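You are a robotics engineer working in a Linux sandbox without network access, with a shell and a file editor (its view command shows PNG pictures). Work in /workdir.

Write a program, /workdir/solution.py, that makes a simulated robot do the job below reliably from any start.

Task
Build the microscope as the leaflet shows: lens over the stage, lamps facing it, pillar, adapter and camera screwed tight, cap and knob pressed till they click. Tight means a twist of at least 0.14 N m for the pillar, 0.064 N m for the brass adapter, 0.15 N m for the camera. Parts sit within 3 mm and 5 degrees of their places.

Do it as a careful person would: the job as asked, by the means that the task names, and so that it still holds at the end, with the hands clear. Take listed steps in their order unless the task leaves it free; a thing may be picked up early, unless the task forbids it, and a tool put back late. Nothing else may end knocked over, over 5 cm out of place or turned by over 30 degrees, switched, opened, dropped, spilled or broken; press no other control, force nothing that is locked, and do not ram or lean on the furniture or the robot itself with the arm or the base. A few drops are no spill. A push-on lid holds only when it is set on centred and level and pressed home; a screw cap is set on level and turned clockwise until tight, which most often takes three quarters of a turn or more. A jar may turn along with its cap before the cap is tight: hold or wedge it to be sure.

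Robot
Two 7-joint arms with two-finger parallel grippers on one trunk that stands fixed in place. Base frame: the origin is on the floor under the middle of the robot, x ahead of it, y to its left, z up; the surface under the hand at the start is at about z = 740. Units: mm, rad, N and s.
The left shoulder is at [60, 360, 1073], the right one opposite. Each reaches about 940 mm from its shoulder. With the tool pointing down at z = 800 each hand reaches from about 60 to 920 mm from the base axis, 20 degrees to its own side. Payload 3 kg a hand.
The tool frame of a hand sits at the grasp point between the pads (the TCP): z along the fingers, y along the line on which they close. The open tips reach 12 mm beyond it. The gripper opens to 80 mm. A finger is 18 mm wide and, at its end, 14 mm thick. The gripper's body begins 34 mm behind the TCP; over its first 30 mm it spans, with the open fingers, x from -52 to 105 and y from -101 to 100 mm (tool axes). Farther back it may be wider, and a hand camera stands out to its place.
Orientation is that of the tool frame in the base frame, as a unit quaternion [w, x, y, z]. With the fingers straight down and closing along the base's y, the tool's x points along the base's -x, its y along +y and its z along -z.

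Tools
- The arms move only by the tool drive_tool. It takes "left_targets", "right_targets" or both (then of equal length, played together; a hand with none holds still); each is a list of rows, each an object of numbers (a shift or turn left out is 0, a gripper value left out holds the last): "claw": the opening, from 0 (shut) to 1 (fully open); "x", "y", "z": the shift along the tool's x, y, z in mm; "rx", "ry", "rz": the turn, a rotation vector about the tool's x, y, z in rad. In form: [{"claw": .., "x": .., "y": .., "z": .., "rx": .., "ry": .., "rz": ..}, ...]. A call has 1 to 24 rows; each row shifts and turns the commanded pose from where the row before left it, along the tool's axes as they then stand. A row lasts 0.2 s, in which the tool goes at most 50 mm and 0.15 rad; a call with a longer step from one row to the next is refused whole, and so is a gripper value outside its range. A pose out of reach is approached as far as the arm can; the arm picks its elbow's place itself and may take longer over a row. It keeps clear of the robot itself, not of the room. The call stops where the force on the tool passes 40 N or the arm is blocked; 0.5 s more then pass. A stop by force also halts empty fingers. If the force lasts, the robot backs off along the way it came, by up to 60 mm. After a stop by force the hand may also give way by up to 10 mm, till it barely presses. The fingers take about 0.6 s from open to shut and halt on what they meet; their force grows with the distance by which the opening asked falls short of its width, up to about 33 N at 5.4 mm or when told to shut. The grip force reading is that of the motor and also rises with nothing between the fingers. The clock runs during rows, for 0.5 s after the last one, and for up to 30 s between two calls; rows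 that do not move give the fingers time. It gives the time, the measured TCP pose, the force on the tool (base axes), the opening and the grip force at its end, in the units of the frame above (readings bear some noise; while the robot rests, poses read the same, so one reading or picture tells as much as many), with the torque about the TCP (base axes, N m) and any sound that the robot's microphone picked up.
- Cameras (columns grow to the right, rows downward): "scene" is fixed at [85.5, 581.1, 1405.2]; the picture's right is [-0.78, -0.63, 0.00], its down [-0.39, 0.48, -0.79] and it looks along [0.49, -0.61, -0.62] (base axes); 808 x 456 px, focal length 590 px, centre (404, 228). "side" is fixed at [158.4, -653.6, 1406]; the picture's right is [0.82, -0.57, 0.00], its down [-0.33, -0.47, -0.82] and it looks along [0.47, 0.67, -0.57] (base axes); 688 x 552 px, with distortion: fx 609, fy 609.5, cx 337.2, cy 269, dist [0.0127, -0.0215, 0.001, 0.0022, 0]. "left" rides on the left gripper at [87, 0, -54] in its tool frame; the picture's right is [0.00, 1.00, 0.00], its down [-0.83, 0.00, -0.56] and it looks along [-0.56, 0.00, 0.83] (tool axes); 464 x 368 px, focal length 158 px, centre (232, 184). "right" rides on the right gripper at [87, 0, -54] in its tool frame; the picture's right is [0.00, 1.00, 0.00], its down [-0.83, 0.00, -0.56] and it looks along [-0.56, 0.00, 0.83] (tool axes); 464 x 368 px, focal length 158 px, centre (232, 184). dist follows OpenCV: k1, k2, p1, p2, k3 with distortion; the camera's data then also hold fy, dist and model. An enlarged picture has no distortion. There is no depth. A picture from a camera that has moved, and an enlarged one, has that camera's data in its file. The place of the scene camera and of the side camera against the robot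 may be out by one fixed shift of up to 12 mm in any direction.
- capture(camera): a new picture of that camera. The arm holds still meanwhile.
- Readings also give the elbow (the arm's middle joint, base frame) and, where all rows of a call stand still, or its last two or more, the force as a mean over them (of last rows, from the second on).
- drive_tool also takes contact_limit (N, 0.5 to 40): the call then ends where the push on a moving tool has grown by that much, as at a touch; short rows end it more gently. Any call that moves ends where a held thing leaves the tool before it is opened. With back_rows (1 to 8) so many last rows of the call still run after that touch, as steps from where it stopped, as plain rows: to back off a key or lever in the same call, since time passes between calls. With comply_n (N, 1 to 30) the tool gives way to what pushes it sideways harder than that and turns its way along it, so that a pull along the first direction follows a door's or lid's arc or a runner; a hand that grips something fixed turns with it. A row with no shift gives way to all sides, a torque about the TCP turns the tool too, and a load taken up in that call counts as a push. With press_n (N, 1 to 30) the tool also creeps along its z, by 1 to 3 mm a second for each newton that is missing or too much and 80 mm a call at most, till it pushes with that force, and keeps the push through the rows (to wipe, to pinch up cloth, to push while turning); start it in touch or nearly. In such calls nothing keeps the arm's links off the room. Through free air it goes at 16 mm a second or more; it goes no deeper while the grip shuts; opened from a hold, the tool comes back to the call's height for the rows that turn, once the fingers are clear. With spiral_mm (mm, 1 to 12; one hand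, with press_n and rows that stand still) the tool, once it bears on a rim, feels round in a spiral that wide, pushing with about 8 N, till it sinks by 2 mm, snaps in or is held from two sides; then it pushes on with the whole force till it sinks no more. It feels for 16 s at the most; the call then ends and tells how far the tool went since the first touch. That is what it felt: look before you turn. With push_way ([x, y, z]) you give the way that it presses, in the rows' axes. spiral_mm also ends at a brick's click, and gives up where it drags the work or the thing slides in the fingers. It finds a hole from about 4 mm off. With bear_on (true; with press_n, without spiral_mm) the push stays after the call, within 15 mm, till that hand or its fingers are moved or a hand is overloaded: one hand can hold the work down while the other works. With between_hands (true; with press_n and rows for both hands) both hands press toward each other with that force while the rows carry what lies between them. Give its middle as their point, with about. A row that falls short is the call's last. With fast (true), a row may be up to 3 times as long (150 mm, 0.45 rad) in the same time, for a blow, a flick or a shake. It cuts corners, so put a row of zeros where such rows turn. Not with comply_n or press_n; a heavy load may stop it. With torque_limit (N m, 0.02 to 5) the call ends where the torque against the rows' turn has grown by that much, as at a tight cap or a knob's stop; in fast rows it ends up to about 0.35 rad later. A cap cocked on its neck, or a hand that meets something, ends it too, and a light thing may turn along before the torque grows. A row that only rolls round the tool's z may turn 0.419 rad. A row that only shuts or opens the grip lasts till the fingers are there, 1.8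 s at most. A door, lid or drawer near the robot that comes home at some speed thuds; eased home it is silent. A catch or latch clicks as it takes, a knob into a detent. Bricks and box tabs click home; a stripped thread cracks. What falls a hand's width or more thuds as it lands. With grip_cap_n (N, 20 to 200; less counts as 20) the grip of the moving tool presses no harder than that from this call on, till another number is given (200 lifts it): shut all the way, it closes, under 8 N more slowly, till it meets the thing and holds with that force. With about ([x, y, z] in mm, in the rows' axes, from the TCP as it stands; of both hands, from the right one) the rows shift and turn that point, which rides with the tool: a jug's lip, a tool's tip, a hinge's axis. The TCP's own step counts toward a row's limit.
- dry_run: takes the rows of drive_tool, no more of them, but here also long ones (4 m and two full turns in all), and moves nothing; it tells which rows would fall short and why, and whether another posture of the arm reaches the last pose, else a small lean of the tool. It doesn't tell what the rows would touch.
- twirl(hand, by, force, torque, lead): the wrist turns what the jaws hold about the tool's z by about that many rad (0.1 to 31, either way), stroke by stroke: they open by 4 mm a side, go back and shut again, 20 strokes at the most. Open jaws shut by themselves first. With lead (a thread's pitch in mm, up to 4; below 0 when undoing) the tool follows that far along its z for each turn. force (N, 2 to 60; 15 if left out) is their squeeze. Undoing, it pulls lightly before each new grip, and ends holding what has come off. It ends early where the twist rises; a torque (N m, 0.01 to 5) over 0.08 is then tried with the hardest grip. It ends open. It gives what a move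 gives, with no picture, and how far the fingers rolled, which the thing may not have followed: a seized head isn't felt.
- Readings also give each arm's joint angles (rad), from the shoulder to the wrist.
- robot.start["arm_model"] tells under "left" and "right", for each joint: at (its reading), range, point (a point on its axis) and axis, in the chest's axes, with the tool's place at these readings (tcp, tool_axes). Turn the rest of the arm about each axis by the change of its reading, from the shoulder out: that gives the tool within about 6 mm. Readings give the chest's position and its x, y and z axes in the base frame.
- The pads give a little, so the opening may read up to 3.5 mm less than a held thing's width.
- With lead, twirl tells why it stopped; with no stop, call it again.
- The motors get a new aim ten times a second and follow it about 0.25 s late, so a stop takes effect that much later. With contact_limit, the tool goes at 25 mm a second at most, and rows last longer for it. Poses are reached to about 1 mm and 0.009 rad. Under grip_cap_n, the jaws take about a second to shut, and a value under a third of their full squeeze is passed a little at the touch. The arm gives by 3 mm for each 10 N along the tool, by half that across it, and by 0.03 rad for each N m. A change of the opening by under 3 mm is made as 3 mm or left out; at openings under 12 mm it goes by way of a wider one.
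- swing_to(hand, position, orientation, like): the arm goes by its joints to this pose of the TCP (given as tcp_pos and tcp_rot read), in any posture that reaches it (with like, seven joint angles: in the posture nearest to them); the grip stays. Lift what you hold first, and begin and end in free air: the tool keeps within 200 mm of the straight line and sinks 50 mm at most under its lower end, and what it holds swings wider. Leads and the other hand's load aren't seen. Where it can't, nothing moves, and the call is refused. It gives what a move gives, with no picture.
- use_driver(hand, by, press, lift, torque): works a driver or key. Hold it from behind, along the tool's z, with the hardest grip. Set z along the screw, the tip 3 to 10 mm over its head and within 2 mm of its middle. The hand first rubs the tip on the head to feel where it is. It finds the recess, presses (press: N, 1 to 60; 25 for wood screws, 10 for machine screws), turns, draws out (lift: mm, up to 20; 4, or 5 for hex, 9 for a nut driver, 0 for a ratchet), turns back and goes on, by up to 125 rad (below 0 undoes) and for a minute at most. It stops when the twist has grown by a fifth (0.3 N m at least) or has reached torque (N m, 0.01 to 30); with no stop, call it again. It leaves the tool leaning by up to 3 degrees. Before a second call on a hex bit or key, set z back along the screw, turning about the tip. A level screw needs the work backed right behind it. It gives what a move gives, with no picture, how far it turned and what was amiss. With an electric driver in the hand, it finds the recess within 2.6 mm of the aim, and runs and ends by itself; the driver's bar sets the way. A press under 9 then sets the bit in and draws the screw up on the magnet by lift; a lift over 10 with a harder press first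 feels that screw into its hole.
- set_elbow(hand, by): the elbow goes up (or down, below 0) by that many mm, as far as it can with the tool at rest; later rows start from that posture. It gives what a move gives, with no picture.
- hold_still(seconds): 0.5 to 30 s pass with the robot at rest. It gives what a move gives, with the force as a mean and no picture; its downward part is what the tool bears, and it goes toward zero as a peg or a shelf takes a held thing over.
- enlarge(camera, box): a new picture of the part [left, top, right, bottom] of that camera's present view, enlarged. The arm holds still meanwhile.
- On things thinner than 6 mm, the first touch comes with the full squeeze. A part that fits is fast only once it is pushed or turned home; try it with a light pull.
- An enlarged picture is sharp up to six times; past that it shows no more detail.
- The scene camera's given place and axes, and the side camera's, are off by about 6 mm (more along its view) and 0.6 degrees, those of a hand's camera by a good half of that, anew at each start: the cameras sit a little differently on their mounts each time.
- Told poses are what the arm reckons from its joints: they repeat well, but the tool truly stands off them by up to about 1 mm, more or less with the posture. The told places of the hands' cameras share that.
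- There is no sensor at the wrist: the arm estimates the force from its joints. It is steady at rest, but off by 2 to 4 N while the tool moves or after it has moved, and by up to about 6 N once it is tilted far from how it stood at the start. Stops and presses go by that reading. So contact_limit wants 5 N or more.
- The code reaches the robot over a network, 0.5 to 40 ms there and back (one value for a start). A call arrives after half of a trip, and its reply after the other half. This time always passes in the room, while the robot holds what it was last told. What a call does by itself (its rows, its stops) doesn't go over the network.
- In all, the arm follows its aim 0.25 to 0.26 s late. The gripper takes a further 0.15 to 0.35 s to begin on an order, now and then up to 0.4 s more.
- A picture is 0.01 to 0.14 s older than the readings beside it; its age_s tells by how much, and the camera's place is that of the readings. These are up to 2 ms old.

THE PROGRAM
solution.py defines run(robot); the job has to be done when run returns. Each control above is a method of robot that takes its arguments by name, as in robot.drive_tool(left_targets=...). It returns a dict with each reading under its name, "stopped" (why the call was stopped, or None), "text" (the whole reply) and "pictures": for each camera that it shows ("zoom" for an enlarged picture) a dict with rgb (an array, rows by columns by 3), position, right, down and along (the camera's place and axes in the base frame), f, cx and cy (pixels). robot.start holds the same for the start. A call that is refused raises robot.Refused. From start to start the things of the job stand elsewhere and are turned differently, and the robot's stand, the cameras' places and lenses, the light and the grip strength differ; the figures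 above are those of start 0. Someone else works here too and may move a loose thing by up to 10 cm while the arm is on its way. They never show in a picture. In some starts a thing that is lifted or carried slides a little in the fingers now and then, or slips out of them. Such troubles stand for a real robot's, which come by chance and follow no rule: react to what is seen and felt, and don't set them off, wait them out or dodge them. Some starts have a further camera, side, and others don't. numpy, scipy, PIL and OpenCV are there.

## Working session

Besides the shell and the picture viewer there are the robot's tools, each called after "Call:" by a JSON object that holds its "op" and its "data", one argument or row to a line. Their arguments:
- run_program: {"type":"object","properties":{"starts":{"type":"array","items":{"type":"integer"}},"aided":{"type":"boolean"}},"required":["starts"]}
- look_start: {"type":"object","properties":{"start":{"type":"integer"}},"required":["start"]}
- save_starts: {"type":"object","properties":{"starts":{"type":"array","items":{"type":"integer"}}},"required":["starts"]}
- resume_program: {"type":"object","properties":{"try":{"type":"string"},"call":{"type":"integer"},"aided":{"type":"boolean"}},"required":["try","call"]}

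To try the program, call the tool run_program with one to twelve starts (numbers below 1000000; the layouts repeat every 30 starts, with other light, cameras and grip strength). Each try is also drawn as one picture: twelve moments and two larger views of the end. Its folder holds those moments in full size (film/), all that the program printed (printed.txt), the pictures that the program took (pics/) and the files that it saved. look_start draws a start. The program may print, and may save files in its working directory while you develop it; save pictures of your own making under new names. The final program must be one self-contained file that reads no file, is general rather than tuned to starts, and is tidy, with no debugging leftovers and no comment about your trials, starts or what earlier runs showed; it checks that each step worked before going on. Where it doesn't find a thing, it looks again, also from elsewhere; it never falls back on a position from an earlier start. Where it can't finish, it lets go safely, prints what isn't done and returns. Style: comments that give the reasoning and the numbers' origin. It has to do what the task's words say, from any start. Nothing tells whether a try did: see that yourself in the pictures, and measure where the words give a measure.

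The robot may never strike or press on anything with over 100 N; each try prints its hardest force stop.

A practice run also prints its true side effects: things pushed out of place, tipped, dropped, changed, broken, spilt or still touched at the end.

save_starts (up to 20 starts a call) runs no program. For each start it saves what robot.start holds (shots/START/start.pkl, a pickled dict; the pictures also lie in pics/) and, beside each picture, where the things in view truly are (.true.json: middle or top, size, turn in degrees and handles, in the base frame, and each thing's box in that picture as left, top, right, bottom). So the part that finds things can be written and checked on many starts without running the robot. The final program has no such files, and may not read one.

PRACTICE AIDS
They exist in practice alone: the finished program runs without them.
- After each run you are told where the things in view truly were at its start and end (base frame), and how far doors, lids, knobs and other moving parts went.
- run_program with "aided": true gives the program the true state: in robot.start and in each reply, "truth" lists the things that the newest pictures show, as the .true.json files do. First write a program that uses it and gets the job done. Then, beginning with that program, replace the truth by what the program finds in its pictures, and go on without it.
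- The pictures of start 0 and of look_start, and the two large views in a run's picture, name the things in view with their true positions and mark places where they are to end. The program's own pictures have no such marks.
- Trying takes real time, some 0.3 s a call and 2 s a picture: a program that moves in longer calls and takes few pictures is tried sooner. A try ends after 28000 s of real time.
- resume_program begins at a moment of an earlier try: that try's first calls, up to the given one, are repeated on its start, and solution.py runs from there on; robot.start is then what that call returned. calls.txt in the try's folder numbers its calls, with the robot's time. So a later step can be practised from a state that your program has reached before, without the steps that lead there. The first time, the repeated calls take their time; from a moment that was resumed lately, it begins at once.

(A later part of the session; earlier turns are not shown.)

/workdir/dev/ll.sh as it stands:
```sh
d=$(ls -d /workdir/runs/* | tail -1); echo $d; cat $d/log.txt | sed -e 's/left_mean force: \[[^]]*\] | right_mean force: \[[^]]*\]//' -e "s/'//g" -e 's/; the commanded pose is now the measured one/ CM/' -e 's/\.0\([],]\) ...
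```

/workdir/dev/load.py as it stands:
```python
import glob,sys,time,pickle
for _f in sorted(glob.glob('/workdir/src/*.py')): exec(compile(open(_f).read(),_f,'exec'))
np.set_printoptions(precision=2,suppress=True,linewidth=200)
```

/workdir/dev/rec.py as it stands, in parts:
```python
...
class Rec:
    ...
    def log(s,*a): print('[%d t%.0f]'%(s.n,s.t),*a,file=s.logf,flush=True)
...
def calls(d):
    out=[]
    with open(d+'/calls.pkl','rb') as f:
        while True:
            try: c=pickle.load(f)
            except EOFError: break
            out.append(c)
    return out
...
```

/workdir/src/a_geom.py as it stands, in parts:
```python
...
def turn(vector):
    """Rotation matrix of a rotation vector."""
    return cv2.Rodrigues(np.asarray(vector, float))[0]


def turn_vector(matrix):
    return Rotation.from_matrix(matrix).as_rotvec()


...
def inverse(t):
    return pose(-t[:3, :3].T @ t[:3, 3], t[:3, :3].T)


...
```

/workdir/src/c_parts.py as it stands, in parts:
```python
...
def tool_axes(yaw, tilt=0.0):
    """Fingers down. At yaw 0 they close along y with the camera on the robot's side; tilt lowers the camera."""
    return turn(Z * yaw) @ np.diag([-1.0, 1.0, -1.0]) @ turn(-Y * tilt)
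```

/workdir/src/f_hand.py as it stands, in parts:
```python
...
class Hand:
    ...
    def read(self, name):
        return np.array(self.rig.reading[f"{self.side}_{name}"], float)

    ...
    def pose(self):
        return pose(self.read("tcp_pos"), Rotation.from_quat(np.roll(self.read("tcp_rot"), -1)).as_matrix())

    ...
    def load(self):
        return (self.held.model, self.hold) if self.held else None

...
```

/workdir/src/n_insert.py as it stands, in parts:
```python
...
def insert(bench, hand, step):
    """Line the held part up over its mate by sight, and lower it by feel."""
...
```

```bash
cd /workdir; cut -c1-170 runs/027_start5/log.txt | head -150
```

```text
[94 t103] ===== disc cpu44
[100 t142] locate disc [393.2 225.5 762.7] t1 -> 
[100 t142] take disc [393.2 225.5 762.7] t1 l tilt0 z18 lean1 yaw0 o14 c0.6
[104 t154]    ~ glance disc [ 0.6  0.2 -0.3] [-0.2  0.3  0. ] 0.91
[109 t160] insert l disc [394.1 225.8 794.1] t0
[114 t165]    ~ check_hold disc [ 0.2  0.3 -0.4] [-0.4 -0.  -0. ] 0.88
[114 t165]    ~ refit foot [0.  0.7 0.2] [0. 0. 0.] 0.85
[116 t168]    ! l [480.2  85.6 779.1] F [-1. -1. -0.] w56.6 stopped in row 6 (left hand): the force on the tool changed by as much 
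[116 t168] lower l disc [480.4  86.  766.2] t0 0.00 -> 1.00
[125 t177]    ~ refit foot [ 0.1 -0.3  0.2] [-0.  0.  0.] 0.85
[125 t177] disc: 0.4 mm aside, 1.6 mm above, 0.4 degrees off its seat (0.92)
[125 t177] ===== lamp cpu51
[131 t184] locate lamp [352.3  33.5 758.4] t90 -> 
[131 t184] take lamp [352.3  33.5 758.4] t90 l tilt-105 z22 lean15 yaw-21 o14 c0.0
[135 t219]    ~ glance lamp [ 0.4  0.  -0.2] [-0.   0.   0.1] 0.84
[140 t225] hand_over l tilt-105 z22 lean50 yaw56 o14 c2.6 r tilt-45 z57 lean50 yaw17 o14 c0.4
[143 t229]    ~ check_hold lamp [ 0.2 -0.2 -0.4] [-0.5  0.2 -0.1] 0.79
[144 t230] take lamp [490.3 -14.2 894.2] t70 r tilt-45 z57 lean50 yaw17 o14 c0.4
[149 t236]    ~ glance lamp [ 0.5 -1.   0.2] [0.  0.1 0.1] 0.79
[156 t246] insert r lamp [490.4 -15.1 894.2] t70
[161 t251]    ~ check_hold lamp [ 0.5 -1.3  0.2] [-3.1  0.4 -0.1] 0.89
[161 t251]    ~ refit foot [ 0.6 -0.5 -0. ] [ 0.  -0.   0.1] 0.74
[163 t254]    ! r [480.5 138.1 836.2] F [-1.  0.  0.] w17.3 stopped in row 6 (right hand): the force on the tool changed by as muc 
[164 t259]    ! r [479.9 135.3 823.9] F [0. 2. 1.] w17.3 stopped in row 3 (right hand): it sank and bears again, or is held fro 
[164 t259] lower r lamp [480.5 134.5 797.2] t0 0.00 -> 1.00
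[174 t271]    ~ refit foot [-0.8  0.1 -0.2] [-0. -0. -0.] 0.81
[174 t271] lamp: 1.7 mm aside, -0.4 mm above, 1.7 degrees off its seat (0.71)
[174 t271] ===== lamp cpu132
[181 t280] locate lamp [ 678.  -226.   747.8] t68 -> 
[181 t280] take lamp [ 678.  -226.   747.8] t68 r tilt-105 z21 lean37 yaw-220 o14 c0.1
[185 t316]    ~ glance lamp [-0.4 -0.4 -0.2] [ 0.  -0.1  0.1] 0.87
[190 t323] hand_over r tilt-105 z21 lean52 yaw-90 o14 c1.0 l tilt0 z55 lean52 yaw-90 o14 c0.1
[195 t330]    ~ check_hold lamp [ 1.  -0.4 -0.5] [ 0.3  0.3 -0.2] 0.94
[196 t331] take lamp [490.  -14.5 893.9] t53 l tilt0 z55 lean52 yaw-90 o14 c0.1
[201 t337]    ~ glance lamp [-0.8  0.   1.1] [ 0.  -0.1  0. ] 0.70
[208 t348] insert l lamp [489.3 -15.  894.9] t52
[213 t352]    ~ check_hold lamp [1.1 0.5 0.1] [-0.8  0.7 -1.3] 0.79
[213 t352]    ~ refit foot [-0.  -1.   0.1] [-0.  0. -0.] 0.91
[215 t355] lower l lamp [480.3  32.4 797.1] t0 0.00 -> 1.00
[224 t365]    ~ refit foot [0.1 0.7 0.2] [-0.  0.  0.] 0.86
[224 t365] lamp: 0.6 mm aside, 1.1 mm above, 1.2 degrees off its seat (0.75)
[224 t365] ===== knob cpu179
[232 t374] locate knob [490.  384.6 758.3] t1 -> 
[232 t374] take knob [490.  384.6 758.3] t1 l tilt0 z16 lean1 yaw5 o14 c0.0
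[236 t380]    ~ glance knob [-0.3 -0.2 -0.2] [ 0.1  0.1 -0. ] 0.95
[241 t386] insert l knob [489.6 384.5 789.6] t1
[247 t396]    ~ check_hold knob [ 0.1 -0.1  0.3] [ 1.4 -0.1 -0. ] 0.76
[247 t396]    ~ refit foot [-0.9 -0.   0.2] [0. 0. 0.] 0.57
[249 t399]    ! l [431.1 139.  783.8] F [-2. -0.  1.] w21.1 stopped in row 7 (left hand): the force on the tool changed by as much 
[250 t405]    ! l [430.8 139.2 782.8] F [-1. -2.  0.] w21.1 stopped in row 3 (left hand): it sank and bears again, or is held from heard: snap
[250 t405] lower l knob [431.  138.8 775.4] t0 0.00 -> 1.00
[260 t417]    ~ refit foot [0.3 0.  0.2] [ 0.  0. -0.] 0.84
[260 t417] knob: 0.7 mm aside, 0.9 mm above, 1.1 degrees off its seat (0.92)
[260 t417] ===== pillar cpu184
[266 t426] locate pillar [593.3 215.5 837.7] t0 -> 
[266 t426] take pillar [593.3 215.5 837.7] t0 l tilt0 z156 lean0 yaw-3 o14 c0.0
[271 t434]    ~ glance pillar [ 0.1  0.  -0. ] [-0. -0.  0.] 0.88
[276 t441] insert l pillar [592.8 215.9 868.6] t0
[282 t446]    ~ check_hold pillar [ 0.5 -0.2  0.2] [-0.3 -0.1  0. ] 0.84
[282 t446]    ~ refit foot [0.4 0.6 0.1] [ 0.  0. -0.] 0.81
[284 t449]    ! l [569.8  85.9 931. ] F [-1. -1. -5.] w25.0 stopped in row 6 (left hand): the force on the tool changed by as much 
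[284 t449] lower l pillar [570.3  85.9 863.7] t0 6.00 -> 1.00
[284 t449] screw l pillar [570.3  85.9 863.7] t0
[343 t572]    ! l [570.3  86.4 931.6] F [-1. -0. -1.] w24.3 stopped in row 3 (left hand): the torque grew by the amount asked; the 
[347 t576]    ! l [570.6  85.9 929.8] F [-1.  1. -2.] w25.0 stopped in row 2 (left hand): the torque grew by the amount asked; the 
[351 t581]    ! l [570.6  85.5 929.4] F [-1.  1. -0.] w24.6 stopped in row 3 (left hand): the torque grew by the amount asked; the 
[361 t593]    ~ refit foot [0.7 0.5 0.1] [ 0.  -0.   0.1] 0.78
[361 t593] pillar: 0.1 mm aside, -0.3 mm above, 0.1 degrees off its seat (0.76)
[361 t593] ===== sleeve cpu187
[367 t600] locate sleeve [669.3 279.6 776. ] t0 -> 
[367 t600] take sleeve [669.3 279.6 776. ] t0 l tilt-75 z61 lean75 yaw87 o14 c0.1
[373 t611]    ~ glance sleeve [-0.3 -0.1 -0.3] [-0.2  0.  -0. ] 0.73
[378 t618] insert l sleeve [668.6 279.7 831. ] t0
[384 t624]    ~ check_hold sleeve [-0.1 -0.3 -0.5] [ 0.   0.3 -0. ] 0.91
[384 t624]    ~ refit pillar [-0.  -0.7 -0. ] [-0. -0.  0.] 0.89
[388 t636] lower l sleeve [571.2  85.6 803.1] t0 0.00 -> 1.00
[399 t651]    ~ refit pillar [ 0.3  0.5 -0. ] [ 0.  0. -0.] 0.92
[399 t651] sleeve: 0.4 mm aside, 0.1 mm above, 0.2 degrees off its seat (0.71)
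[399 t651] ===== focus arm cpu194
[405 t658] search focus arm [479.5 300.3 765.3] t0
[420 t682] locate focus arm [501.7 236.1 766.2] t0 -> 
[420 t682] take focus arm [501.7 236.1 766.2] t0 l tilt0 z13 lean0 yaw-10 o14 c1.4
[424 t689]    ~ glance focus arm [ 0.  -0.1 -0.3] [-0.  0. -0.] 0.76
[429 t696] insert l focus arm [501.5 235.5 833. ] t0
[436 t702]    ~ check_hold focus arm [ 0.6  0.4 -0.1] [-0.1  0.5 -0.3] 0.64
[436 t702]    ~ refit pillar [ 0.  -0.1  0. ] [ 0.  0. -0.] 0.87
[439 t710] lower l focus arm [523.2  86.2 854. ] t0 0.00 -> 1.00
[439 t710] centre_lens l
[450 t722]    ~ refit foot [ 0.2 -0.1 -0.1] [-0. -0. -0.] 0.76
[457 t734]    ~ refit pillar [-0.3  0.2 -0. ] [-0. -0.  0.] 0.79
[457 t734] focus arm: 0.6 mm aside, 0.8 mm above, 1.1 degrees off its seat (0.63)
[457 t734] ===== cap cpu207
[468 t748] locate cap [ 667.8 -122.2  746.1] t2 -> 
[468 t748] take cap [ 667.8 -122.2  746.1] t2 r tilt0 z15 lean2 yaw-6 o14 c0.0
[473 t758]    ~ glance cap [ 0.3  0.6 -0.2] [ 0. -0. -0.] 0.89
[478 t765] insert r cap [ 667.8 -121.7  789.4] t2
[483 t769]    ~ check_hold cap [0.9 0.6 0.7] [-0.5  0.5  0. ] 0.92
[483 t769]    ~ refit pillar [ 0.1  0.1 -0.1] [ 0.  0. -0.] 0.75
[486 t778]    ! r [572.1  85.9 951.6] F [-1. -3. -1.] w28.8 stopped in row 3 (right hand): it sank and bears again, or is held fro heard: snap
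[486 t778] lower r cap [572.9  86.5 943.9] t0 0.00 -> 1.00
[495 t787]    ~ refit pillar [ 0.3 -0.1  0. ] [ 0.  0. -0.] 0.87
[495 t787] cap: 0.4 mm aside, -1.7 mm above, 1.8 degrees off its seat (0.93)
[495 t787] Trouble: the cap is not in its place.
[495 t787] ===== cap cpu211
[504 t800] locate cap [571.6  86.2 945.5] t2 -> 
[504 t800] regrip cap [571.6  86.2 945.5] t2
[504 t800] take cap [571.6  86.2 945.5] t2 l tilt0 z15 lean2 yaw2 o14 c0.0
[508 t805]    ~ glance cap [ 0.2 -0.  -0.2] [ 0. -0. -0.] 0.95
[512 t810] lower l cap [572.1  85.6 945.4] t2 0.00 -> 1.00
[521 t819]    ~ refit pillar [ 0.1 -0.2  0. ] [ 0.  0. -0.] 0.88
[521 t819] cap: 0.0 mm aside, 0.3 mm above, 1.8 degrees off its seat (0.93)
[521 t819] ===== lens cpu213
[531 t835] locate lens [594.2 -44.1 784. ] t0 -> 
[531 t835] take lens [594.2 -44.1 784. ] t0 r tilt0 z70 lean0 yaw-20 o14 c0.0
[535 t841]    ~ glance lens [ 0.2 -0.1 -0.1] [-0.1 -0.1 -0. ] 0.79
[540 t848] insert r lens [594.5 -44.4 828. ] t0
[546 t852]    ~ check_hold lens [0.4 0.9 0. ] [-0.2 -0.2 -0. ] 0.83
[546 t852]    ~ refit focus arm [ 0.3 -0.8 -0.1] [ 0.  -0.   0.4] 0.64
[548 t857] lower r lens [482.2  85.9 832.6] t1 0.00 -> 1.00
[548 t857] centre_lens r
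[559 t869]    ~ refit foot [ 0.7 -0.6 -0.2] [-0.  -0.   0.1] 0.63
[566 t880]    ~ refit focus arm [ 0.2 -0.1 -0.2] [-0. -0.  0.] 0.70
[566 t880] lens: 0.8 mm aside, -0.3 mm above, 1.0 degrees off its seat (0.74)
[566 t880] ===== adapter cpu221
[573 t889] locate adapter [ 578.8 -117.8  765.4] t1 -> 
[573 t889] take adapter [ 578.8 -117.8  765.4] t1 r tilt0 z24 lean1 yaw-4 o14 c0.0
[577 t898]    ~ glance adapter [0.4 0.5 0.3] [ 0.1  0.2 -0. ] 0.82
[582 t904] insert r adapter [ 579.1 -117.8  797.1] t0
[588 t913]    ~ check_hold adapter [-0.2 -0.   0.3] [-0.9  0.5 -0. ] 0.87
[588 t913]    ~ refit lens [-0.1  0.6  0.1] [0.  0.1 0. ] 0.73
[590 t916]    ! r [480.2  85.2 890.2] F [-1. -0.  1.] w33.3 stopped in row 6 (right hand): the force on the tool changed by as muc 
[590 t916] lower r adapter [480.2  85.1 884.5] t2 2.00 -> 1.00
[590 t916] screw r adapter [480.2  85.1 884.5] t2
[665 t1042]    ! r [479.7  90.3 888.1] F [-1. -3.  2.] w33.0 stopped in row 10 (right hand): the torque grew by the amount asked; t 
[671 t1049]    ! r [479.8  94.  888. ] F [-3. -2.  1.] w33.0 stopped in row 3 (right hand): the torque grew by the amount asked; th 
[677 t1056]    ! r [480.8  98.4 887.6] F [-2. -2.  4.] w33.0 stopped in row 3 (right hand): the torque grew by the amount asked; th 
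[678 t1057] centre_lens r
[689 t1071]    ~ refit foot [ 1.6  0.1 -0.1] [-0.  0.  0.] 0.61
[695 t1080]    ~ refit lens [ 0.4 -0.8  0.1] [-0.   0.1 -0. ] 0.64
[695 t1080] adapter: 0.2 mm aside, 0.3 mm above, 0.6 degrees off its seat (0.82)
[695 t1080] Trouble: the lens is not over the stage.
[695 t1080] ===== adapter cpu229
[705 t1094] locate adapter [483.4 101.4 883.3] t2 -> 
[705 t1094] regrip adapter [483.4 101.4 883.3] t2
[705 t1094] take adapter [483.4 101.4 883.3] t2 l tilt0 z24 lean2 yaw6 o14 c0.0
[709 t1101]    ~ glance adapter [ 0.2  0.1 -0.3] [0.1 0.1 0. ] 0.82
[712 t1105] screw l adapter [483.6 101.5 883. ] t2
[721 t1119]    ! l [483.2 101.6 889.2] F [-0.  1. -1.] w33.0 stopped in row 3 (left hand): the force on the tool passed its limit a 
[721 t1119] Trouble: the left hand ran into something.
[724 t1122] ===== adapter cpu233
```

```bash
cd /workdir; cat > dev/cl.py <<'E'
"""python3 dev/cl.py RUN first last : the calls in brief"""
import sys,glob,re; sys.path.insert(0,'/workdir/dev')
from rec import *
from scipy.spatial.transform import Rotation as R_
d=glob.glob('/workdir/runs/*'+sys.argv[1])[-1]; n=0; np.set_printoptions(precision=1,suppress=True,linewidth=200)
for name,a,r in calls(d)[1:]:
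    if 'refused' in r: continue
    n+=1
    if int(sys.argv[2])<=n<=int(sys.argv[3]) and name not in('enlarge',):
        s=a.get('hand') or ('right' if 'right_targets' in a else 'left'); rows=a.get(s+'_targets',[])
        tot={k:round(sum(x.get(k,0) for x in rows),2) for k in('x','y','z','rz','claw')}; tot={k:v for k,v in tot.items() if abs(v)>.04}
        m=R_.from_quat(np.roll(r[s+'_tcp_rot'],-1)).as_matrix()
        print(n,name[:5],s[0],len(rows),' '.join('%s%g'%kv for kv in tot.items()),*['%s=%s'%(k[:5],v) for k,v in a.items() if k in('contact_limit','torque_limit','press_n')],'|',np.array(r[s+'_tcp_pos']),'yaw%.0f'%np.degrees(np.arctan2(m[1,1],m[0,1])),'ax',np.degrees(m[:2,2]),'F',np.array(r.get(s+'_mean force',r[s+'_wrist_force'])).round(),'T%.2f'%r[s+'_wrist_torque'][2],'w%.1f'%r[s+'_width'],(r['stopped'] or '')[11:14],(r['stopped'] or '').split(':')[-1][:32])
E
python3 dev/cl.py 027_start5 650 679; python3 dev/cl.py 027_start5 710 722
```

```text
650 drive r 1 claw0.55 | [480.1  85.7 890. ] yaw40 ax [ 2.  -0.3] F [-1. -2. -1.] T-0.01 w44.2  
651 drive r 14 x1.03 y-0.88 rz-1.92 | [479.2  84.9 890.3] yaw150 ax [ 2. -0.] F [-1. -2. -0.] T-0.16 w44.2  
652 drive r 1 x-0.42 y-0.57 | [479.1  84.9 890.4] yaw150 ax [2.1 0. ] F [-0. -1. -0.] T-0.16 w44.2  
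653 drive r 1  | [479.7  84.4 890.7] yaw149 ax [1.9 0.1] F [-0. -2. -0.] T-0.13 w33.0  
654 drive r 1 z2 | [479.7  84.7 890.4] yaw149 ax [1.8 0. ] F [-1. -2.  4.] T-0.15 w33.0  
655 drive r 14 z0.17 rz1.91 torqu=0.22 | [480.1  85.4 890.3] yaw40 ax [2.1 0.2] F [ 1. -1.  3.] T-0.12 w33.0  
656 drive r 2 x0.11 y0.32 z-2 | [480.   85.2 890.4] yaw40 ax [2.1 0.2] F [-0. -2. -0.] T-0.12 w33.0  
657 drive r 1 claw0.55 | [480.   85.2 890.4] yaw40 ax [2.1 0.2] F [-0. -2. -0.] T-0.12 w44.2  
658 drive r 14 x0.59 y-0.24 rz-1.92 | [480.   85.1 891.2] yaw151 ax [ 1.8 -0.6] F [-1. -2.  1.] T-0.10 w44.2  
659 drive r 1 x-0.11 y-0.32 | [479.8  85.  889.8] yaw150 ax [ 2.  -0.3] F [-0. -1.  2.] T-0.09 w44.2  
660 drive r 1  | [479.9  84.7 890.5] yaw150 ax [ 2.  -0.3] F [-1. -1.  2.] T-0.03 w33.0  
661 drive r 3  | [479.9  84.6 890.5] yaw150 ax [ 2.  -0.3] F [-1. -1.  1.] T-0.03 w33.0  
662 drive r 4 z7.2 | [480.   86.7 890.2] yaw150 ax [ 2.3 -0.1] F [-6. -3. 14.] T-0.05 w33.0  
663 drive r 4 z5.47 | [480.   87.9 890. ] yaw150 ax [2.6 0.3] F [-8. -4. 23.] T-0.05 w33.0  
664 drive r 4 z2.17 | [480.1  88.4 889.9] yaw150 ax [2.6 0.5] F [-8. -3. 26.] T-0.04 w33.0  
665 drive r 14 rz1.92 torqu=0.22 | [479.7  90.3 888.1] yaw87 ax [2.8 0.3] F [-1. -3.  2.] T-0.07 w33.0 row  the torque grew by the amount a
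666 drive r 2 z-0.41 | [479.7  90.3 888.2] yaw87 ax [2.8 0.3] F [ 0. -2.  1.] T-0.02 w33.0  
667 drive r 3  | [479.7  90.3 888.2] yaw87 ax [2.8 0.3] F [ 0. -2.  0.] T-0.03 w33.0  
668 drive r 4 x0.07 y-0.06 z7.2 | [479.6  91.1 888.1] yaw87 ax [2.9 0.2] F [-4. -4. 14.] T-0.16 w33.0  
669 drive r 4 x0.05 z5.43 | [479.8  92.5 887.9] yaw87 ax [3.1 0.2] F [-6. -6. 23.] T-0.16 w33.0  
670 drive r 4 z1.61 | [480.   92.9 887.8] yaw87 ax [3.2 0.4] F [-7. -5. 27.] T-0.16 w33.0  
671 drive r 6 x-4.28 y0.15 rz0.83 torqu=0.22 | [479.8  94.  888. ] yaw82 ax [3.4 0.5] F [-3. -2.  1.] T-0.11 w33.0 row  the torque grew by the amount a
672 drive r 2 z-0.51 | [479.9  94.  888.1] yaw82 ax [3.4 0.6] F [-3. -2.  0.] T-0.09 w33.0  
673 drive r 3  | [479.9  94.  888.1] yaw82 ax [3.4 0.6] F [-3. -2.  0.] T-0.09 w33.0  
674 drive r 4 x0.14 y-0.1 z7.2 | [480.1  94.8 887.7] yaw82 ax [3.5 0.5] F [-8. -2. 13.] T-0.23 w33.0  
675 drive r 4 x0.11 y-0.08 z5.76 | [480.4  95.6 887.4] yaw82 ax [3.6 0.4] F [-10.  -5.  24.] T-0.24 w33.0  
676 drive r 4 z1.34 | [480.5  96.  887.4] yaw82 ax [3.7 0.6] F [-10.  -3.  25.] T-0.24 w33.0  
677 drive r 6 x-6.52 y0.62 z0.13 rz0.74 torqu=0.22 | [480.8  98.4 887.6] yaw75 ax [4.1 0.5] F [-2. -2.  4.] T-0.07 w33.0 row  the torque grew by the amount a
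678 drive r 2 z-0.93 | [480.8  98.2 887.6] yaw75 ax [4.1 0.6] F [-1. -2.  2.] T-0.05 w33.0  
679 drive r 2 y-0.21 z0.93 | [480.8  98.2 887.6] yaw75 ax [4.1 0.6] F [-1. -2.  2.] T-0.07 w33.0  
710 drive l 1 x-0.18 y0.08 z0.31 | [481.6 102.7 945.2] yaw96 ax [ 1.4 -0.7] F [-0. -3. -1.] T0.03 w47.4  
711 drive l 2 z56 conta=8.0 | [483.  101.9 888.8] yaw96 ax [ 1.4 -0.7] F [0. 0. 0.] T-0.04 w47.4  
712 drive l 1  | [483.  101.8 888.8] yaw96 ax [ 1.5 -0.7] F [ 1. -0.  0.] T-0.09 w33.0  
713 drive l 1 z2 | [483.  101.8 888.7] yaw96 ax [ 1.5 -0.7] F [-1.  1.  5.] T-0.08 w33.0  
714 drive l 10 x0.24 y-0.45 z0.15 rz1.4 torqu=0.22 | [483.1 101.2 888.1] yaw16 ax [ 2.2 -0.2] F [-1. -1.  4.] T-0.13 w33.3  
715 drive l 2 x-0.07 z-2 | [482.8 101.3 888.4] yaw16 ax [ 2.1 -0.1] F [-0. -1. -0.] T-0.12 w33.3  
716 drive l 1 claw0.55 | [482.8 101.3 888.5] yaw16 ax [ 2.1 -0.1] F [-0. -1. -1.] T-0.18 w44.2  
717 drive l 15 x-0.24 y0.92 rz-2.09 | [484.1 103.2 889.2] yaw136 ax [ 1.6 -1.2] F [-2. -1. -4.] T-0.06 w44.2  
718 drive l 1 x0.43 y0.14 | [483.  102.6 889.2] yaw136 ax [ 2.3 -1.1] F [-2. -0. -4.] T-0.07 w44.2  
719 drive l 1  | [483.1 102.4 889.3] yaw136 ax [ 2.3 -1.1] F [-2. -0. -4.] T-0.06 w33.0  
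720 drive l 1 z2 | [483.2 102.4 889.1] yaw136 ax [ 2.3 -1.1] F [-3.  0.  1.] T-0.05 w33.0  
721 drive l 15 z0.22 rz2.09 torqu=0.22 | [483.2 101.6 889.2] yaw127 ax [ 2.5 -0.9] F [-0.  1. -1.] T-0.12 w33.0 row  the force on the tool passed it
722 drive l 2  | [483.2 101.7 889.2] yaw126 ax [ 2.5 -0.9] F [-0.  1. -2.] T-0.13 w33.0  
```

```bash
cd /workdir; grep -v '~\|=====' runs/027_start35/log.txt | cut -c1-150 | tail -32; echo; grep -v '~\|=====' runs/027_start11/log.txt | cut -c1-150 | tail -48 | head -40
```

```text
[464 t776] insert r cap [ 667.2 -122.3  790. ] t2
[472 t790]    ! r [571.9  83.8 953.5] F [ 2.  1. -0.] w28.6 stopped in row 3 (right hand): it sank and bears again, or is held fro heard: snap
[472 t790] lower r cap [572.3  83.5 944.2] t1 0.00 -> 1.00
[481 t800] cap: 0.2 mm aside, -0.7 mm above, 1.0 degrees off its seat (0.97)
[488 t809] locate lens [593.9 -45.8 784. ] t0 -> 
[488 t809] take lens [593.9 -45.8 784. ] t0 r tilt0 z70 lean0 yaw-19 o14 c0.0
[497 t825] insert r lens [593.6 -45.9 899.2] t0
[505 t834] lower r lens [482.3  84.4 832.9] t2 0.00 -> 1.00
[505 t834] centre_lens r
[523 t856] lens: 0.5 mm aside, -0.3 mm above, 0.3 degrees off its seat (0.81)
[530 t866] locate adapter [ 578.9 -118.7  765.8] t0 -> 
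[530 t866] take adapter [ 578.9 -118.7  765.8] t0 r tilt0 z24 lean0 yaw-0 o14 c0.0
[539 t881] insert r adapter [ 578.8 -119.   797. ] t0
[547 t891] lower r adapter [481.   83.8 883.6] t2 2.00 -> 1.00
[547 t891] screw r adapter [481.   83.8 883.6] t2
[554 t903]    ! r [479.6  83.8 889.5] F [ 1.  0. -1.] w33.0 stopped in row 1 (right hand): the force on the tool passed its limit  
[554 t903] Trouble: the right hand ran into something.
[564 t918] locate adapter [481.9  84.9 883.9] t2 -> 
[564 t918] regrip adapter [481.9  84.9 883.9] t2
[564 t918] take adapter [481.9  84.9 883.9] t2 l tilt0 z24 lean2 yaw-5 o14 c0.0
[571 t930] screw l adapter [482.   85.  883.7] t2
[578 t940]    ! l [482.2  85.9 888.2] F [-0.  0. -1.] w33.3 stopped in row 1 (left hand): the force on the tool passed its limit a 
[578 t940] Trouble: the left hand ran into something.
[585 t948] locate adapter [491.6  82.5 781.3] t81 -> 
[585 t948] Trouble: there is no way to take the adapter.
[594 t985] locate adapter [457.2  33.3 788.3] t90 -> 
[594 t985] Trouble: there is no way to take the adapter.
[601 t1026] search adapter [457.2  33.3 788.3] t90
[616 t1051] locate adapter [478.   20.9 789.9] t116 -> 
[616 t1051] Trouble: there is no way to take the adapter.
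[618 t1084] Not done: adapter, camera.
[618 t1084] end cpu304

[660 t1041] adapter: 0.3 mm aside, 0.8 mm above, 0.2 degrees off its seat (0.80)
[660 t1041] Trouble: the lens is not over the stage.
[666 t1048] locate adapter [632.3  -3.8 882.1] t2 -> 
[666 t1048] regrip adapter [632.3  -3.8 882.1] t2
[666 t1048] take adapter [632.3  -3.8 882.1] t2 r tilt0 z24 lean2 yaw4 o14 c0.0
[673 t1061] screw r adapter [632.5  -3.6 882. ] t2
[689 t1090]    ! r [634.9  -4.  889.2] F [1. 1. 2.] w33.1 stopped in row 8 (right hand): the torque grew by the amount asked; th 
[695 t1097]    ! r [636.1  -1.7 888.7] F [-2. -1.  5.] w33.1 stopped in row 2 (right hand): the torque grew by the amount asked; th 
[701 t1104]    ! r [637.1   1.2 888.6] F [1. 0. 6.] w33.1 stopped in row 2 (right hand): the torque grew by the amount asked; th 
[702 t1105] centre_lens r
[719 t1126] adapter: 0.3 mm aside, 0.8 mm above, 0.3 degrees off its seat (0.80)
[719 t1126] Trouble: the lens is not over the stage.
[725 t1133] locate adapter [632.3  -4.7 881.8] t2 -> 
[725 t1133] regrip adapter [632.3  -4.7 881.8] t2
[725 t1133] take adapter [632.3  -4.7 881.8] t2 r tilt0 z24 lean2 yaw4 o14 c0.0
[732 t1146] screw r adapter [632.8  -4.5 881.9] t2
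[751 t1175]    ! r [633.6  -0.4 887.7] F [-1. -0.  5.] w33.1 stopped in row 3 (right hand): the force on the tool passed its limit  
[751 t1175] Trouble: the right hand ran into something.
[751 t1175] lay_aside r
[752 t1176] put_down r r tilt0 z24 lean0 yaw30 o14 c0.0
[757 t1182]    ! r [649.3 137.4 837.5] F [ 1. -1.  5.] w33.1 stopped in row 4 (right hand): the force on the tool passed its limit  
[757 t1182] Trouble: the right hand ran into something.
[757 t1182] lay_aside r
[758 t1183] put_down r r tilt0 z24 lean0 yaw30 o14 c0.0
[762 t1186]    ! r [650.6 138.4 836.6] F [-2. -1.  4.] w33.1 stopped in row 4 (right hand): the force on the tool passed its limit  
[762 t1186] Trouble: the right hand ran into something.
[762 t1186] lay_aside r
[763 t1187] put_down r r tilt0 z24 lean0 yaw30 o14 c0.0
[767 t1192]    ! r [651.  138.9 832.9] F [1. 0. 3.] w33.1 stopped in row 4 (right hand): the force on the tool passed its limit  
[767 t1192] Trouble: the right hand ran into something.
[767 t1192] lay_aside r
[768 t1193] put_down r r tilt0 z24 lean0 yaw30 o14 c0.0
[772 t1197]    ! r [651.2 136.5 832.3] F [1. 2. 2.] w33.1 stopped in row 4 (right hand): the force on the tool passed its limit  
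[772 t1197] Trouble: the right hand ran into something.
[772 t1197] lay_aside r
[773 t1198] put_down r r tilt0 z24 lean0 yaw30 o14 c0.0
[777 t1203]    ! r [651.5 137.  831.6] F [ 1. -1.  4.] w33.1 stopped in row 5 (right hand): the force on the tool passed its limit  
[777 t1203] Trouble: the right hand ran into something.
[777 t1203] lay_aside r
[778 t1204] put_down r r tilt0 z24 lean0 yaw30 o14 c0.0
```

```bash
cd /workdir; python3 dev/cl.py 027_start35 545 555;python3 dev/cl.py 027_start35 570 579; python3 dev/cl.py 027_start11 745 752; python3 - <<'E'
import sys; sys.path.insert(0,'dev')
from rec import *
for d in('runs/027_start35','runs/027_start11','runs/027_start5'):
    n=0
    for name,a,r in calls(d)[1:]:
        if 'refused' in r: continue
        n+=1
        if 'passed its limit' in (r['stopped'] or '') and not(d.endswith('11') and n>752): print(d[-3:],n,r['stopped'][50:300], r['time'])
E
cat runs/027_start35/printed.txt | head; ls runs/027_start35
```

```text
546 drive r 1 x-0.33 y0.24 z0.06 | [479.1  83.2 907.1] yaw150 ax [2.4 0.5] F [ 1.  0. -1.] T0.12 w33.0  
547 drive r 6 x0.22 y0.08 z20.5 conta=8.0 | [480.5  84.  889.7] yaw150 ax [2.3 0.8] F [-0. -1.  5.] T0.06 w33.0  
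548 drive r 1 z2 | [480.6  84.4 889.7] yaw150 ax [2.4 0.7] F [-2. -2. 10.] T0.07 w33.0  
549 drive r 14 x-1.09 y0.05 z0.22 rz1.92 torqu=0.22 | [481.1  85.5 889.6] yaw40 ax [ 2.1 -0.1] F [-3. -1.  9.] T0.01 w33.0  
550 drive r 2 x1.02 y0.75 z-2.01 | [481.   86.3 889.4] yaw40 ax [ 2.1 -0.2] F [-3. -2.  6.] T-0.03 w33.0  
551 drive r 1 claw0.55 | [480.9  86.2 889.4] yaw40 ax [ 2.1 -0.2] F [ 0. -0.  1.] T-0.02 w43.9  
552 drive r 14 x2.39 y-2.28 rz-1.92 | [478.6  83.4 887.2] yaw150 ax [2.5 0.8] F [ 2. -1.  0.] T0.00 w43.9  
553 drive r 1 x-1.13 y-1.33 z-2.78 | [480.5  83.2 889.8] yaw150 ax [1.9 0.7] F [ 2. -0. -0.] T0.15 w43.9  
554 drive r 1  | [479.6  83.8 889.5] yaw150 ax [2.  0.7] F [ 1. -0.  0.] T0.14 w33.0 row  the force on the tool passed it
555 drive r 3 x-1.58 y-1.3 z-55.96 | [479.2  83.7 946.3] yaw150 ax [1.8 0.8] F [ 3.  2. -2.] T0.04 w33.0  
570 drive l 2 z56 conta=8.0 | [481.5  84.9 889.6] yaw85 ax [1.6 0.6] F [0. 0. 1.] T0.04 w47.6  
571 drive l 1  | [481.4  84.9 889.6] yaw85 ax [1.6 0.6] F [0. 0. 1.] T0.04 w33.0  
572 drive l 1 z2 | [481.4  84.8 889.5] yaw85 ax [1.7 0.6] F [-1.  1.  5.] T0.05 w33.0  
573 drive l 8 x0.11 y-0.13 z0.11 rz1.05 torqu=0.22 | [481.4  84.5 889.4] yaw25 ax [1.8 0.6] F [-4.  2.  5.] T-0.18 w33.0  
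574 drive l 2 x-0.22 y-0.36 z-2 | [481.4  84.7 889.4] yaw25 ax [1.8 0.6] F [0. 1. 0.] T-0.18 w33.0  
575 drive l 1 claw0.55 | [481.4  84.7 889.4] yaw25 ax [1.8 0.6] F [0. 1. 0.] T-0.18 w43.9  
576 drive l 15 x-0.93 y0.83 rz-2.09 | [483.   85.5 889.9] yaw145 ax [2.  0.4] F [-1.  1.  0.] T-0.03 w43.9  
577 drive l 1 x0.36 y0.47 | [482.8  85.4 889.7] yaw145 ax [1.9 0.2] F [-1.  1. -0.] T-0.03 w43.9  
578 drive l 1  | [482.2  85.9 888.2] yaw145 ax [2.  0.4] F [ 0.  1. -0.] T-0.04 w33.3 row  the force on the tool passed it
579 drive l 3 x-1.43 y-1.38 z-55.96 | [482.   85.7 945. ] yaw145 ax [2.  0.4] F [ 0.  1. -2.] T-0.07 w33.3  
745 drive r 1 x-0.96 y-0.8 | [632.5  -3.5 887.8] yaw144 ax [ 1.8 -0.2] F [-1. -1.  2.] T-0.11 w44.3  
746 drive r 1  | [632.5  -3.5 887.9] yaw144 ax [ 1.7 -0.1] F [-1. -1.  3.] T-0.13 w33.1  
747 drive r 3  | [632.5  -3.5 887.9] yaw144 ax [ 1.7 -0.1] F [-1. -1.  3.] T-0.13 w33.1  
748 drive r 4 z7.2 | [632.7  -2.8 887.6] yaw144 ax [ 1.8 -0.1] F [-4. -3. 15.] T-0.18 w33.1  
749 drive r 4 z5.83 | [632.9  -2.  887.4] yaw144 ax [2.  0.1] F [-8. -4. 26.] T-0.30 w33.1  
750 drive r 4 z1.52 | [633.3  -1.4 887.3] yaw144 ax [2.1 0.2] F [-8. -4. 27.] T-0.30 w33.1  
751 drive r 15 rz2.09 torqu=0.22 | [633.6  -0.4 887.7] yaw139 ax [2.1 0.3] F [-1. -0.  5.] T-0.14 w33.1 row  the force on the tool passed it
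752 drive r 3 x-1.95 y-1.63 z-67.95 | [633.   -0.4 954.5] yaw139 ax [2.1 0.3] F [ 2.  0. -2.] T-0.07 w33.1  
t35 554 ol passed its limit at 40 N (the readings are from after the stop); the commanded pose is now the measured one 902.7
t35 578 l passed its limit at 40 N (the readings are from after the stop); the commanded pose is now the measured one 940.1
t11 751 ol passed its limit at 40 N (the readings are from after the stop); the commanded pose is now the measured one 1175.1
rt5 721 l passed its limit at 40 N (the readings are from after the stop); the commanded pose is now the measured one 1118.7
rt5 916 l passed its limit at 40 N (the readings are from after the stop); the commanded pose is now the measured one 1430.5
rt5 932 l passed its limit at 40 N (the readings are from after the stop); the commanded pose is now the measured one 1452.4
rt5 946 l passed its limit at 40 N (the readings are from after the stop); the commanded pose is now the measured one 1473.1
calls.pkl
calls.txt
film
film.png
log.txt
pics
printed.txt
solution.py
state_0094.pkl
state_0125.pkl
state_0174.pkl
state_0225.pkl
state_0262.pkl
state_0363.pkl
state_0401.pkl
state_0443.pkl
state_0481.pkl
state_0523.pkl
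state_0554.pkl
state_0578.pkl
state_0585.pkl
state_0594.pkl
```

```bash
cd /workdir; grep -v '~\|=====' runs/027_start5/log.txt | cut -c1-140 | tail -44 | grep -v 'locate\|regrip'; python3 dev/cl.py 027_start5 910 916; python3 dev/cl.py 027_start5 928 932; python3 dev/cl.py 027_start5 943 946
```

```text
[721 t1119]    ! l [483.2 101.6 889.2] F [-0.  1. -1.] w33.0 stopped in row 3 (left hand): the force on the tool passed its limit a 
[721 t1119] Trouble: the left hand ran into something.
[730 t1128] take adapter [483.5 101.3 883. ] t2 l tilt0 z24 lean2 yaw6 o14 c0.0
[737 t1140] screw l adapter [483.6 101.4 882.7] t2
[739 t1143]    ! l [483.2 102.  888.6] F [-3.  1. -2.] w33.0 stopped in row 5 (left hand): the torque grew by the amount asked; the 
[751 t1161]    ! l [482.5 101.8 888.6] F [-1. -1. -0.] w33.0 stopped in row 4 (left hand): the torque grew by the amount asked; the 
[756 t1166]    ! l [483.1 101.5 888.3] F [-3. -1.  1.] w33.0 stopped in row 2 (left hand): the torque grew by the amount asked; the 
[761 t1172]    ! l [483.4 101.3 888.3] F [-3.  1.  1.] w33.0 stopped in row 2 (left hand): the torque grew by the amount asked; the 
[762 t1173] centre_lens l
[779 t1197] adapter: 0.1 mm aside, 0.6 mm above, 0.5 degrees off its seat (0.79)
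[788 t1209] take camera [500.8 -68.3 770.9] t1 r tilt0 z37 lean1 yaw-256 o14 c0.0
[797 t1225] insert r camera [500.7 -69.2 803.3] t1
[807 t1239] lower r camera [482.3  86.9 918.4] t2 2.00 -> 1.00
[807 t1239] screw r camera [482.3  86.9 918.4] t2
[862 t1361]    ! r [483.5  90.9 929.8] F [ 0. -0. -2.] w43.8 stopped in row 16 (right hand): the torque grew by the amount asked; t 
[867 t1367]    ! r [483.9  94.3 929.4] F [-4. -2.  2.] w43.8 stopped in row 3 (right hand): the torque grew by the amount asked; th 
[873 t1374]    ! r [484.4  98.1 928.2] F [-0. -0. -1.] w43.8 stopped in row 3 (right hand): the torque grew by the amount asked; th 
[874 t1375] centre_lens r
[893 t1398] camera: 0.1 mm aside, -0.7 mm above, 0.5 degrees off its seat (0.77)
[893 t1398] Trouble: the lens is not over the stage.
[902 t1410] take camera [484.6  88.3 917.6] t3 l tilt0 z37 lean3 yaw-5 o14 c0.0
[909 t1423] screw l camera [484.9  88.6 917.5] t3
[911 t1425]    ! l [483.8  87.6 931.8] F [ 0.  0. -0.] w43.8 stopped in row 3 (left hand): the torque grew by the amount asked; the 
[916 t1430]    ! l [484.9  87.2 929.6] F [-1. -1. -4.] w43.8 stopped in row 4 (left hand): the force on the tool passed its limit a 
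[916 t1430] Trouble: the left hand ran into something.
[925 t1440] take camera [485.   88.4 916.9] t1 l tilt0 z37 lean1 yaw-34 o14 c0.0
[932 t1452]    ! l [484.4  88.8 931.1] F [-0.  0. -3.] w43.8 stopped in row 1 (left hand): the force on the tool passed its limit a 
[932 t1452] Trouble: the left hand ran into something.
[939 t1460] take camera [485.   89.8 917. ] t2 l tilt0 z37 lean2 yaw-34 o14 c0.0
[946 t1473]    ! l [484.7  90.  931.2] F [-0. -2. -0.] w53.8 stopped in row 1 (left hand): the force on the tool passed its limit a 
[946 t1473] Trouble: the left hand ran into something.
[953 t1481] Trouble: there is no way to take the camera.
[955 t1501] Not done: camera.
[955 t1501] end cpu276
910 drive l 1 y-0.05 z2 | [483.8  88.1 931.6] yaw85 ax [2.3 1.1] F [-2. -1.  4.] T-0.17 w43.8  
911 drive l 14 x1.6 y0.93 z0.21 rz1.92 torqu=0.22 | [483.8  87.6 931.8] yaw74 ax [2.7 1. ] F [ 0.  0. -0.] T0.01 w43.8 row  the torque grew by the amount a
912 drive l 2 z0.33 | [483.8  87.6 931.8] yaw74 ax [2.7 1. ] F [ 0.  0. -1.] T0.01 w43.8  
913 drive l 3  | [483.8  87.6 931.8] yaw74 ax [2.7 1. ] F [-0.  0. -1.] T0.00 w43.8  
914 drive l 4 x0.07 y-0.2 z7.2 | [483.8  87.  931.3] yaw75 ax [2.8 1.1] F [-4.  2. 14.] T0.19 w43.8  
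915 drive l 4 x0.05 y-0.14 z4.79 | [484.2  86.1 931.2] yaw75 ax [2.9 0.8] F [-8.  2. 25.] T0.12 w43.8  
916 drive l 13 x3.12 y1.08 z0.18 rz1.73 torqu=0.22 | [484.9  87.2 929.6] yaw57 ax [2.6 0. ] F [-1. -1. -4.] T-0.06 w43.8 row  the force on the tool passed it
928 hold_ l 0  | [483.9  89.6 987. ] yaw56 ax [ 1.2 -0.6] F [-2. -1. -1.] T0.01 w57.9  
930 drive l 1 x-0.21 z-0.13 | [483.9  89.6 987. ] yaw56 ax [ 1.2 -0.6] F [-2. -1. -1.] T0.01 w57.9  
931 drive l 2 z56 conta=8.0 | [484.7  88.9 931.1] yaw56 ax [ 1.2 -0.6] F [-1.  0. -3.] T-0.03 w57.9  
932 drive l 1  | [484.4  88.8 931.1] yaw56 ax [ 1.2 -0.6] F [-3. -0. -1.] T0.00 w43.8 row  the force on the tool passed it
944 drive l 1 x-0.39 z-0.11 | [483.5  90.9 987.2] yaw56 ax [ 1.3 -1. ] F [-1. -0. -2.] T-0.02 w57.6  
945 drive l 2 z56 conta=8.0 | [484.8  90.  931.4] yaw56 ax [ 1.3 -1. ] F [-0. -1. -0.] T0.12 w57.6  
946 drive l 1  | [484.7  90.  931.2] yaw56 ax [ 1.1 -1. ] F [-1. -1.  0.] T0.01 w53.8 row  the force on the tool passed it
```

View /workdir/runs/027_start5/film.png

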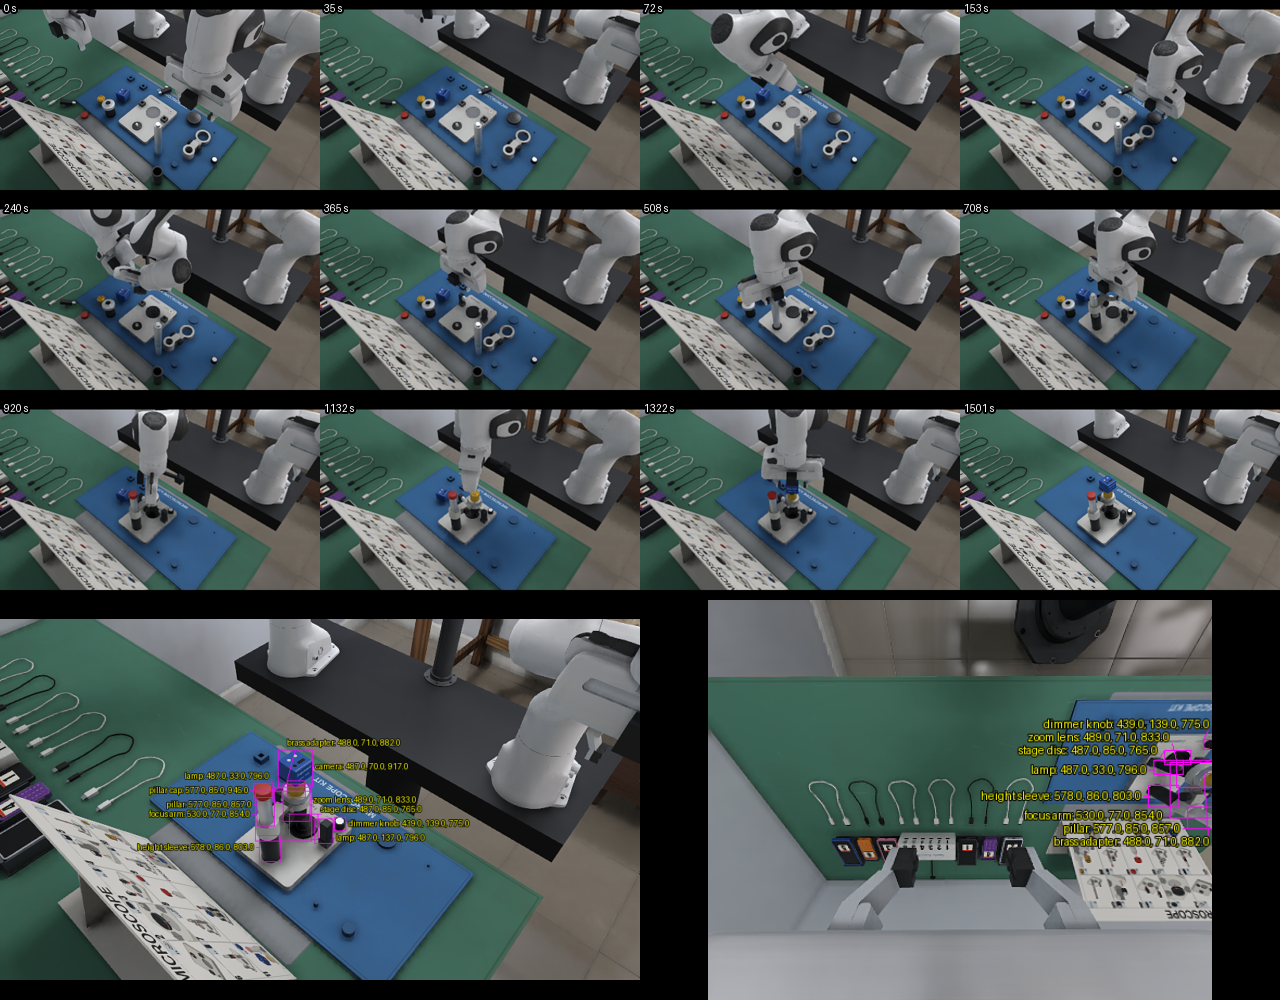

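```bash
cd /workdir; cat > solution.py <<'E'
import sys; sys.path.insert(0,'/workdir/dev')
exec(open('/workdir/dev/load.py').read())
from rec import Rec
import traceback
def run(robot):
    R=Rec(robot)
    try: go(R,R.log)
    except Exception: R.log(traceback.format_exc())
def go(R,log):
    def D(rows,**k):
        r=R.drive_tool(left_targets=rows,**k); return r
    def cam(r):
        for t in r.get('truth',[]):
            if t['name']=='camera': return np.array(t['centre'],float),t['yaw']
    def P(r): return pose(r['left_tcp_pos'],Rotation.from_quat(np.roll(r['left_tcp_rot'],-1)).as_matrix())
    r=D([{'claw':1}]); r=R.capture(camera='left'); log(cam(r),P(r)[:3,3])
    aim=[P(r)]
    def mv(goal,**k):
        s=inverse(aim[0])@goal; n=max(1,int(np.ceil(max(np.linalg.norm(s[:3,3])/30,np.linalg.norm(turn_vector(s[:3,:3]))/.14))))
        ps=[aim[0]@pose(s[:3,3]*i/n,turn(turn_vector(s[:3,:3])*i/n)) for i in range(n+1)]
        rows=[dict(zip(("x","y","z","rx","ry","rz"),np.r_[(inverse(a)@b)[:3,3],turn_vector((inverse(a)@b)[:3,:3])].tolist())) for a,b in zip(ps,ps[1:])]
        r=D(rows+[{}],**k); aim[0]=P(r) if r['stopped'] else goal; return r
    ways={'shut':lambda:D([{'claw':0}]),
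      'steps':lambda:D([{'claw':w/80} for w in(50,47,44,41,38,0)]),
      'ramp':lambda:D([{'claw':w/80,'z':0.01} for w in np.linspace(52,38,12)]+[{'claw':0}]),
      'comply':lambda:D([{'claw':0},{},{},{}],comply_n=3),
      'cap':lambda:D([{'claw':0}],grip_cap_n=35)}
    for name,f in ways.items():
        for off in (1.5,-1.5,2.5):
            c,yaw=cam(R.capture(camera='left')); y=min(((yaw+90*k+180)%360-180 for k in range(4)),key=lambda a:abs(a+45))
            ax=tool_axes(y*DEG); g=pose([c[0]+off,c[1],931],ax)
            mv(pose([*g[:2,3],aim[0][2,3]],ax)); mv(g); r0=D([{'claw':58/80}]); r=f(); 
            if r['stopped']: aim[0]=P(r)
            log(name,off,'yaw',y,'dt%.1f'%(r['time']-r0['time']),(P(r)[:3,3]-P(r0)[:3,3]).round(1),r['left_wrist_force'],r['left_width'],r['left_grasp_force'],(r['stopped'] or '')[20:90])
            mv(P(r)); r=D([{'claw':1}]); log('     ->',cam(R.capture(camera='left'))[0]-c)
E
```

```text
(no output)
```

Call:
{"op": "resume_program", "data": {
  "try": "027_start5",
  "call": 930,
  "aided": true
}}

```text
start 5: the program ran to its end; ended at 1450 s after 2 calls; force stops 2, the hardest at 40 N; side effects: none; picture: runs/028_start5/film.png
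truly, at the start (base frame, mm): stage disc middle [393.0, 225.0, 761.0], turned -90.0 degrees; lamp middle [352.0, 33.0, 757.0], turned -111.0 degrees; lamp middle [677.0, -226.0, 748.0], turned -40.0 degrees; height sleeve middle [669.0, 280.0, 775.0], turned -150.0 degrees; focus arm middle [479.0, 300.0, 765.0], turned -90.0 degrees; zoom lens middle [593.0, -45.0, 784.0], turned -90.0 degrees; dimmer knob middle [490.0, 384.0, 756.0], turned -15.0 degrees; pillar middle [593.0, 215.0, 837.0], turned -90.0 degrees; pillar cap middle [668.0, -122.0, 747.0], turned 47.0 degrees; brass adapter middle [578.0, -118.0, 766.0], turned 149.0 degrees; camera middle [499.0, -69.0, 771.0], turned 14.0 degrees; white charging lead middle [617.0, -310.0, 742.0]; small flat plug middle [716.0, -284.0, 744.0], turned -90.0 degrees; wide plug middle [717.0, -336.0, 744.0], turned -90.0 degrees; microscope foot middle [508.0, 85.0, 764.0], turned -90.0 degrees; microscope work board middle [493.0, 85.0, 751.0], turned -90.0 degrees
truly, at the end (base frame, mm): stage disc middle [487.0, 85.0, 765.0], turned -45.0 degrees; lamp middle [486.0, 137.0, 796.0], turned -90.0 degrees; lamp middle [487.0, 33.0, 796.0], turned 90.0 degrees; height sleeve middle [577.0, 85.0, 803.0], turned 163.0 degrees; focus arm middle [528.0, 87.0, 854.0], turned -92.0 degrees; zoom lens middle [487.0, 89.0, 833.0], turned 32.0 degrees; dimmer knob middle [439.0, 139.0, 775.0], turned 145.0 degrees; pillar middle [577.0, 85.0, 857.0], turned -16.0 degrees; pillar cap middle [577.0, 85.0, 945.0], turned 48.0 degrees; brass adapter middle [486.0, 88.0, 882.0], turned -43.0 degrees; camera middle [485.0, 88.0, 917.0], turned -34.0 degrees; microscope foot middle [515.0, 85.0, 764.0], turned -90.0 degrees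; microscope work board middle [495.0, 85.0, 751.0], turned -90.0 degrees; microscope leaflet middle [807.0, 68.0, 873.0], turned -91.0 degrees
```

```bash
cd /workdir; sh dev/ll.sh | cut -c1-170
```

```text
/workdir/runs/028_start5
[2 t1450] Traceback (most recent call last):
  File "solution.py", line 7, in run
    try: go(R,R.log)
         ~~^^^^^^^^^
  File "solution.py", line 16, in go
    r=D([{claw:1}]); r=R.capture(camera=left); log(cam(r),P(r)[:3,3])
                                                              ~^^^
  File "solution.py", line 15, in P
    def P(r): return pose(r[left_tcp_pos],Rotation.from_quat(np.roll(r[left_tcp_rot],-1)).as_matrix())
                          ~^^^^^^^^^^^^^^^^
KeyError: left_tcp_pos

932 1449.8 s capture
```

```bash
cd /workdir; sed -i "s/r=D(\[{'claw':1}\]); r=R.capture(camera='left'); log(cam(r),P(r)\[:3,3\])/r=D([{'claw':1}])/" solution.py; grep -c "r=D(\[{'claw':1}\])$" solution.py
```

```text
1
```

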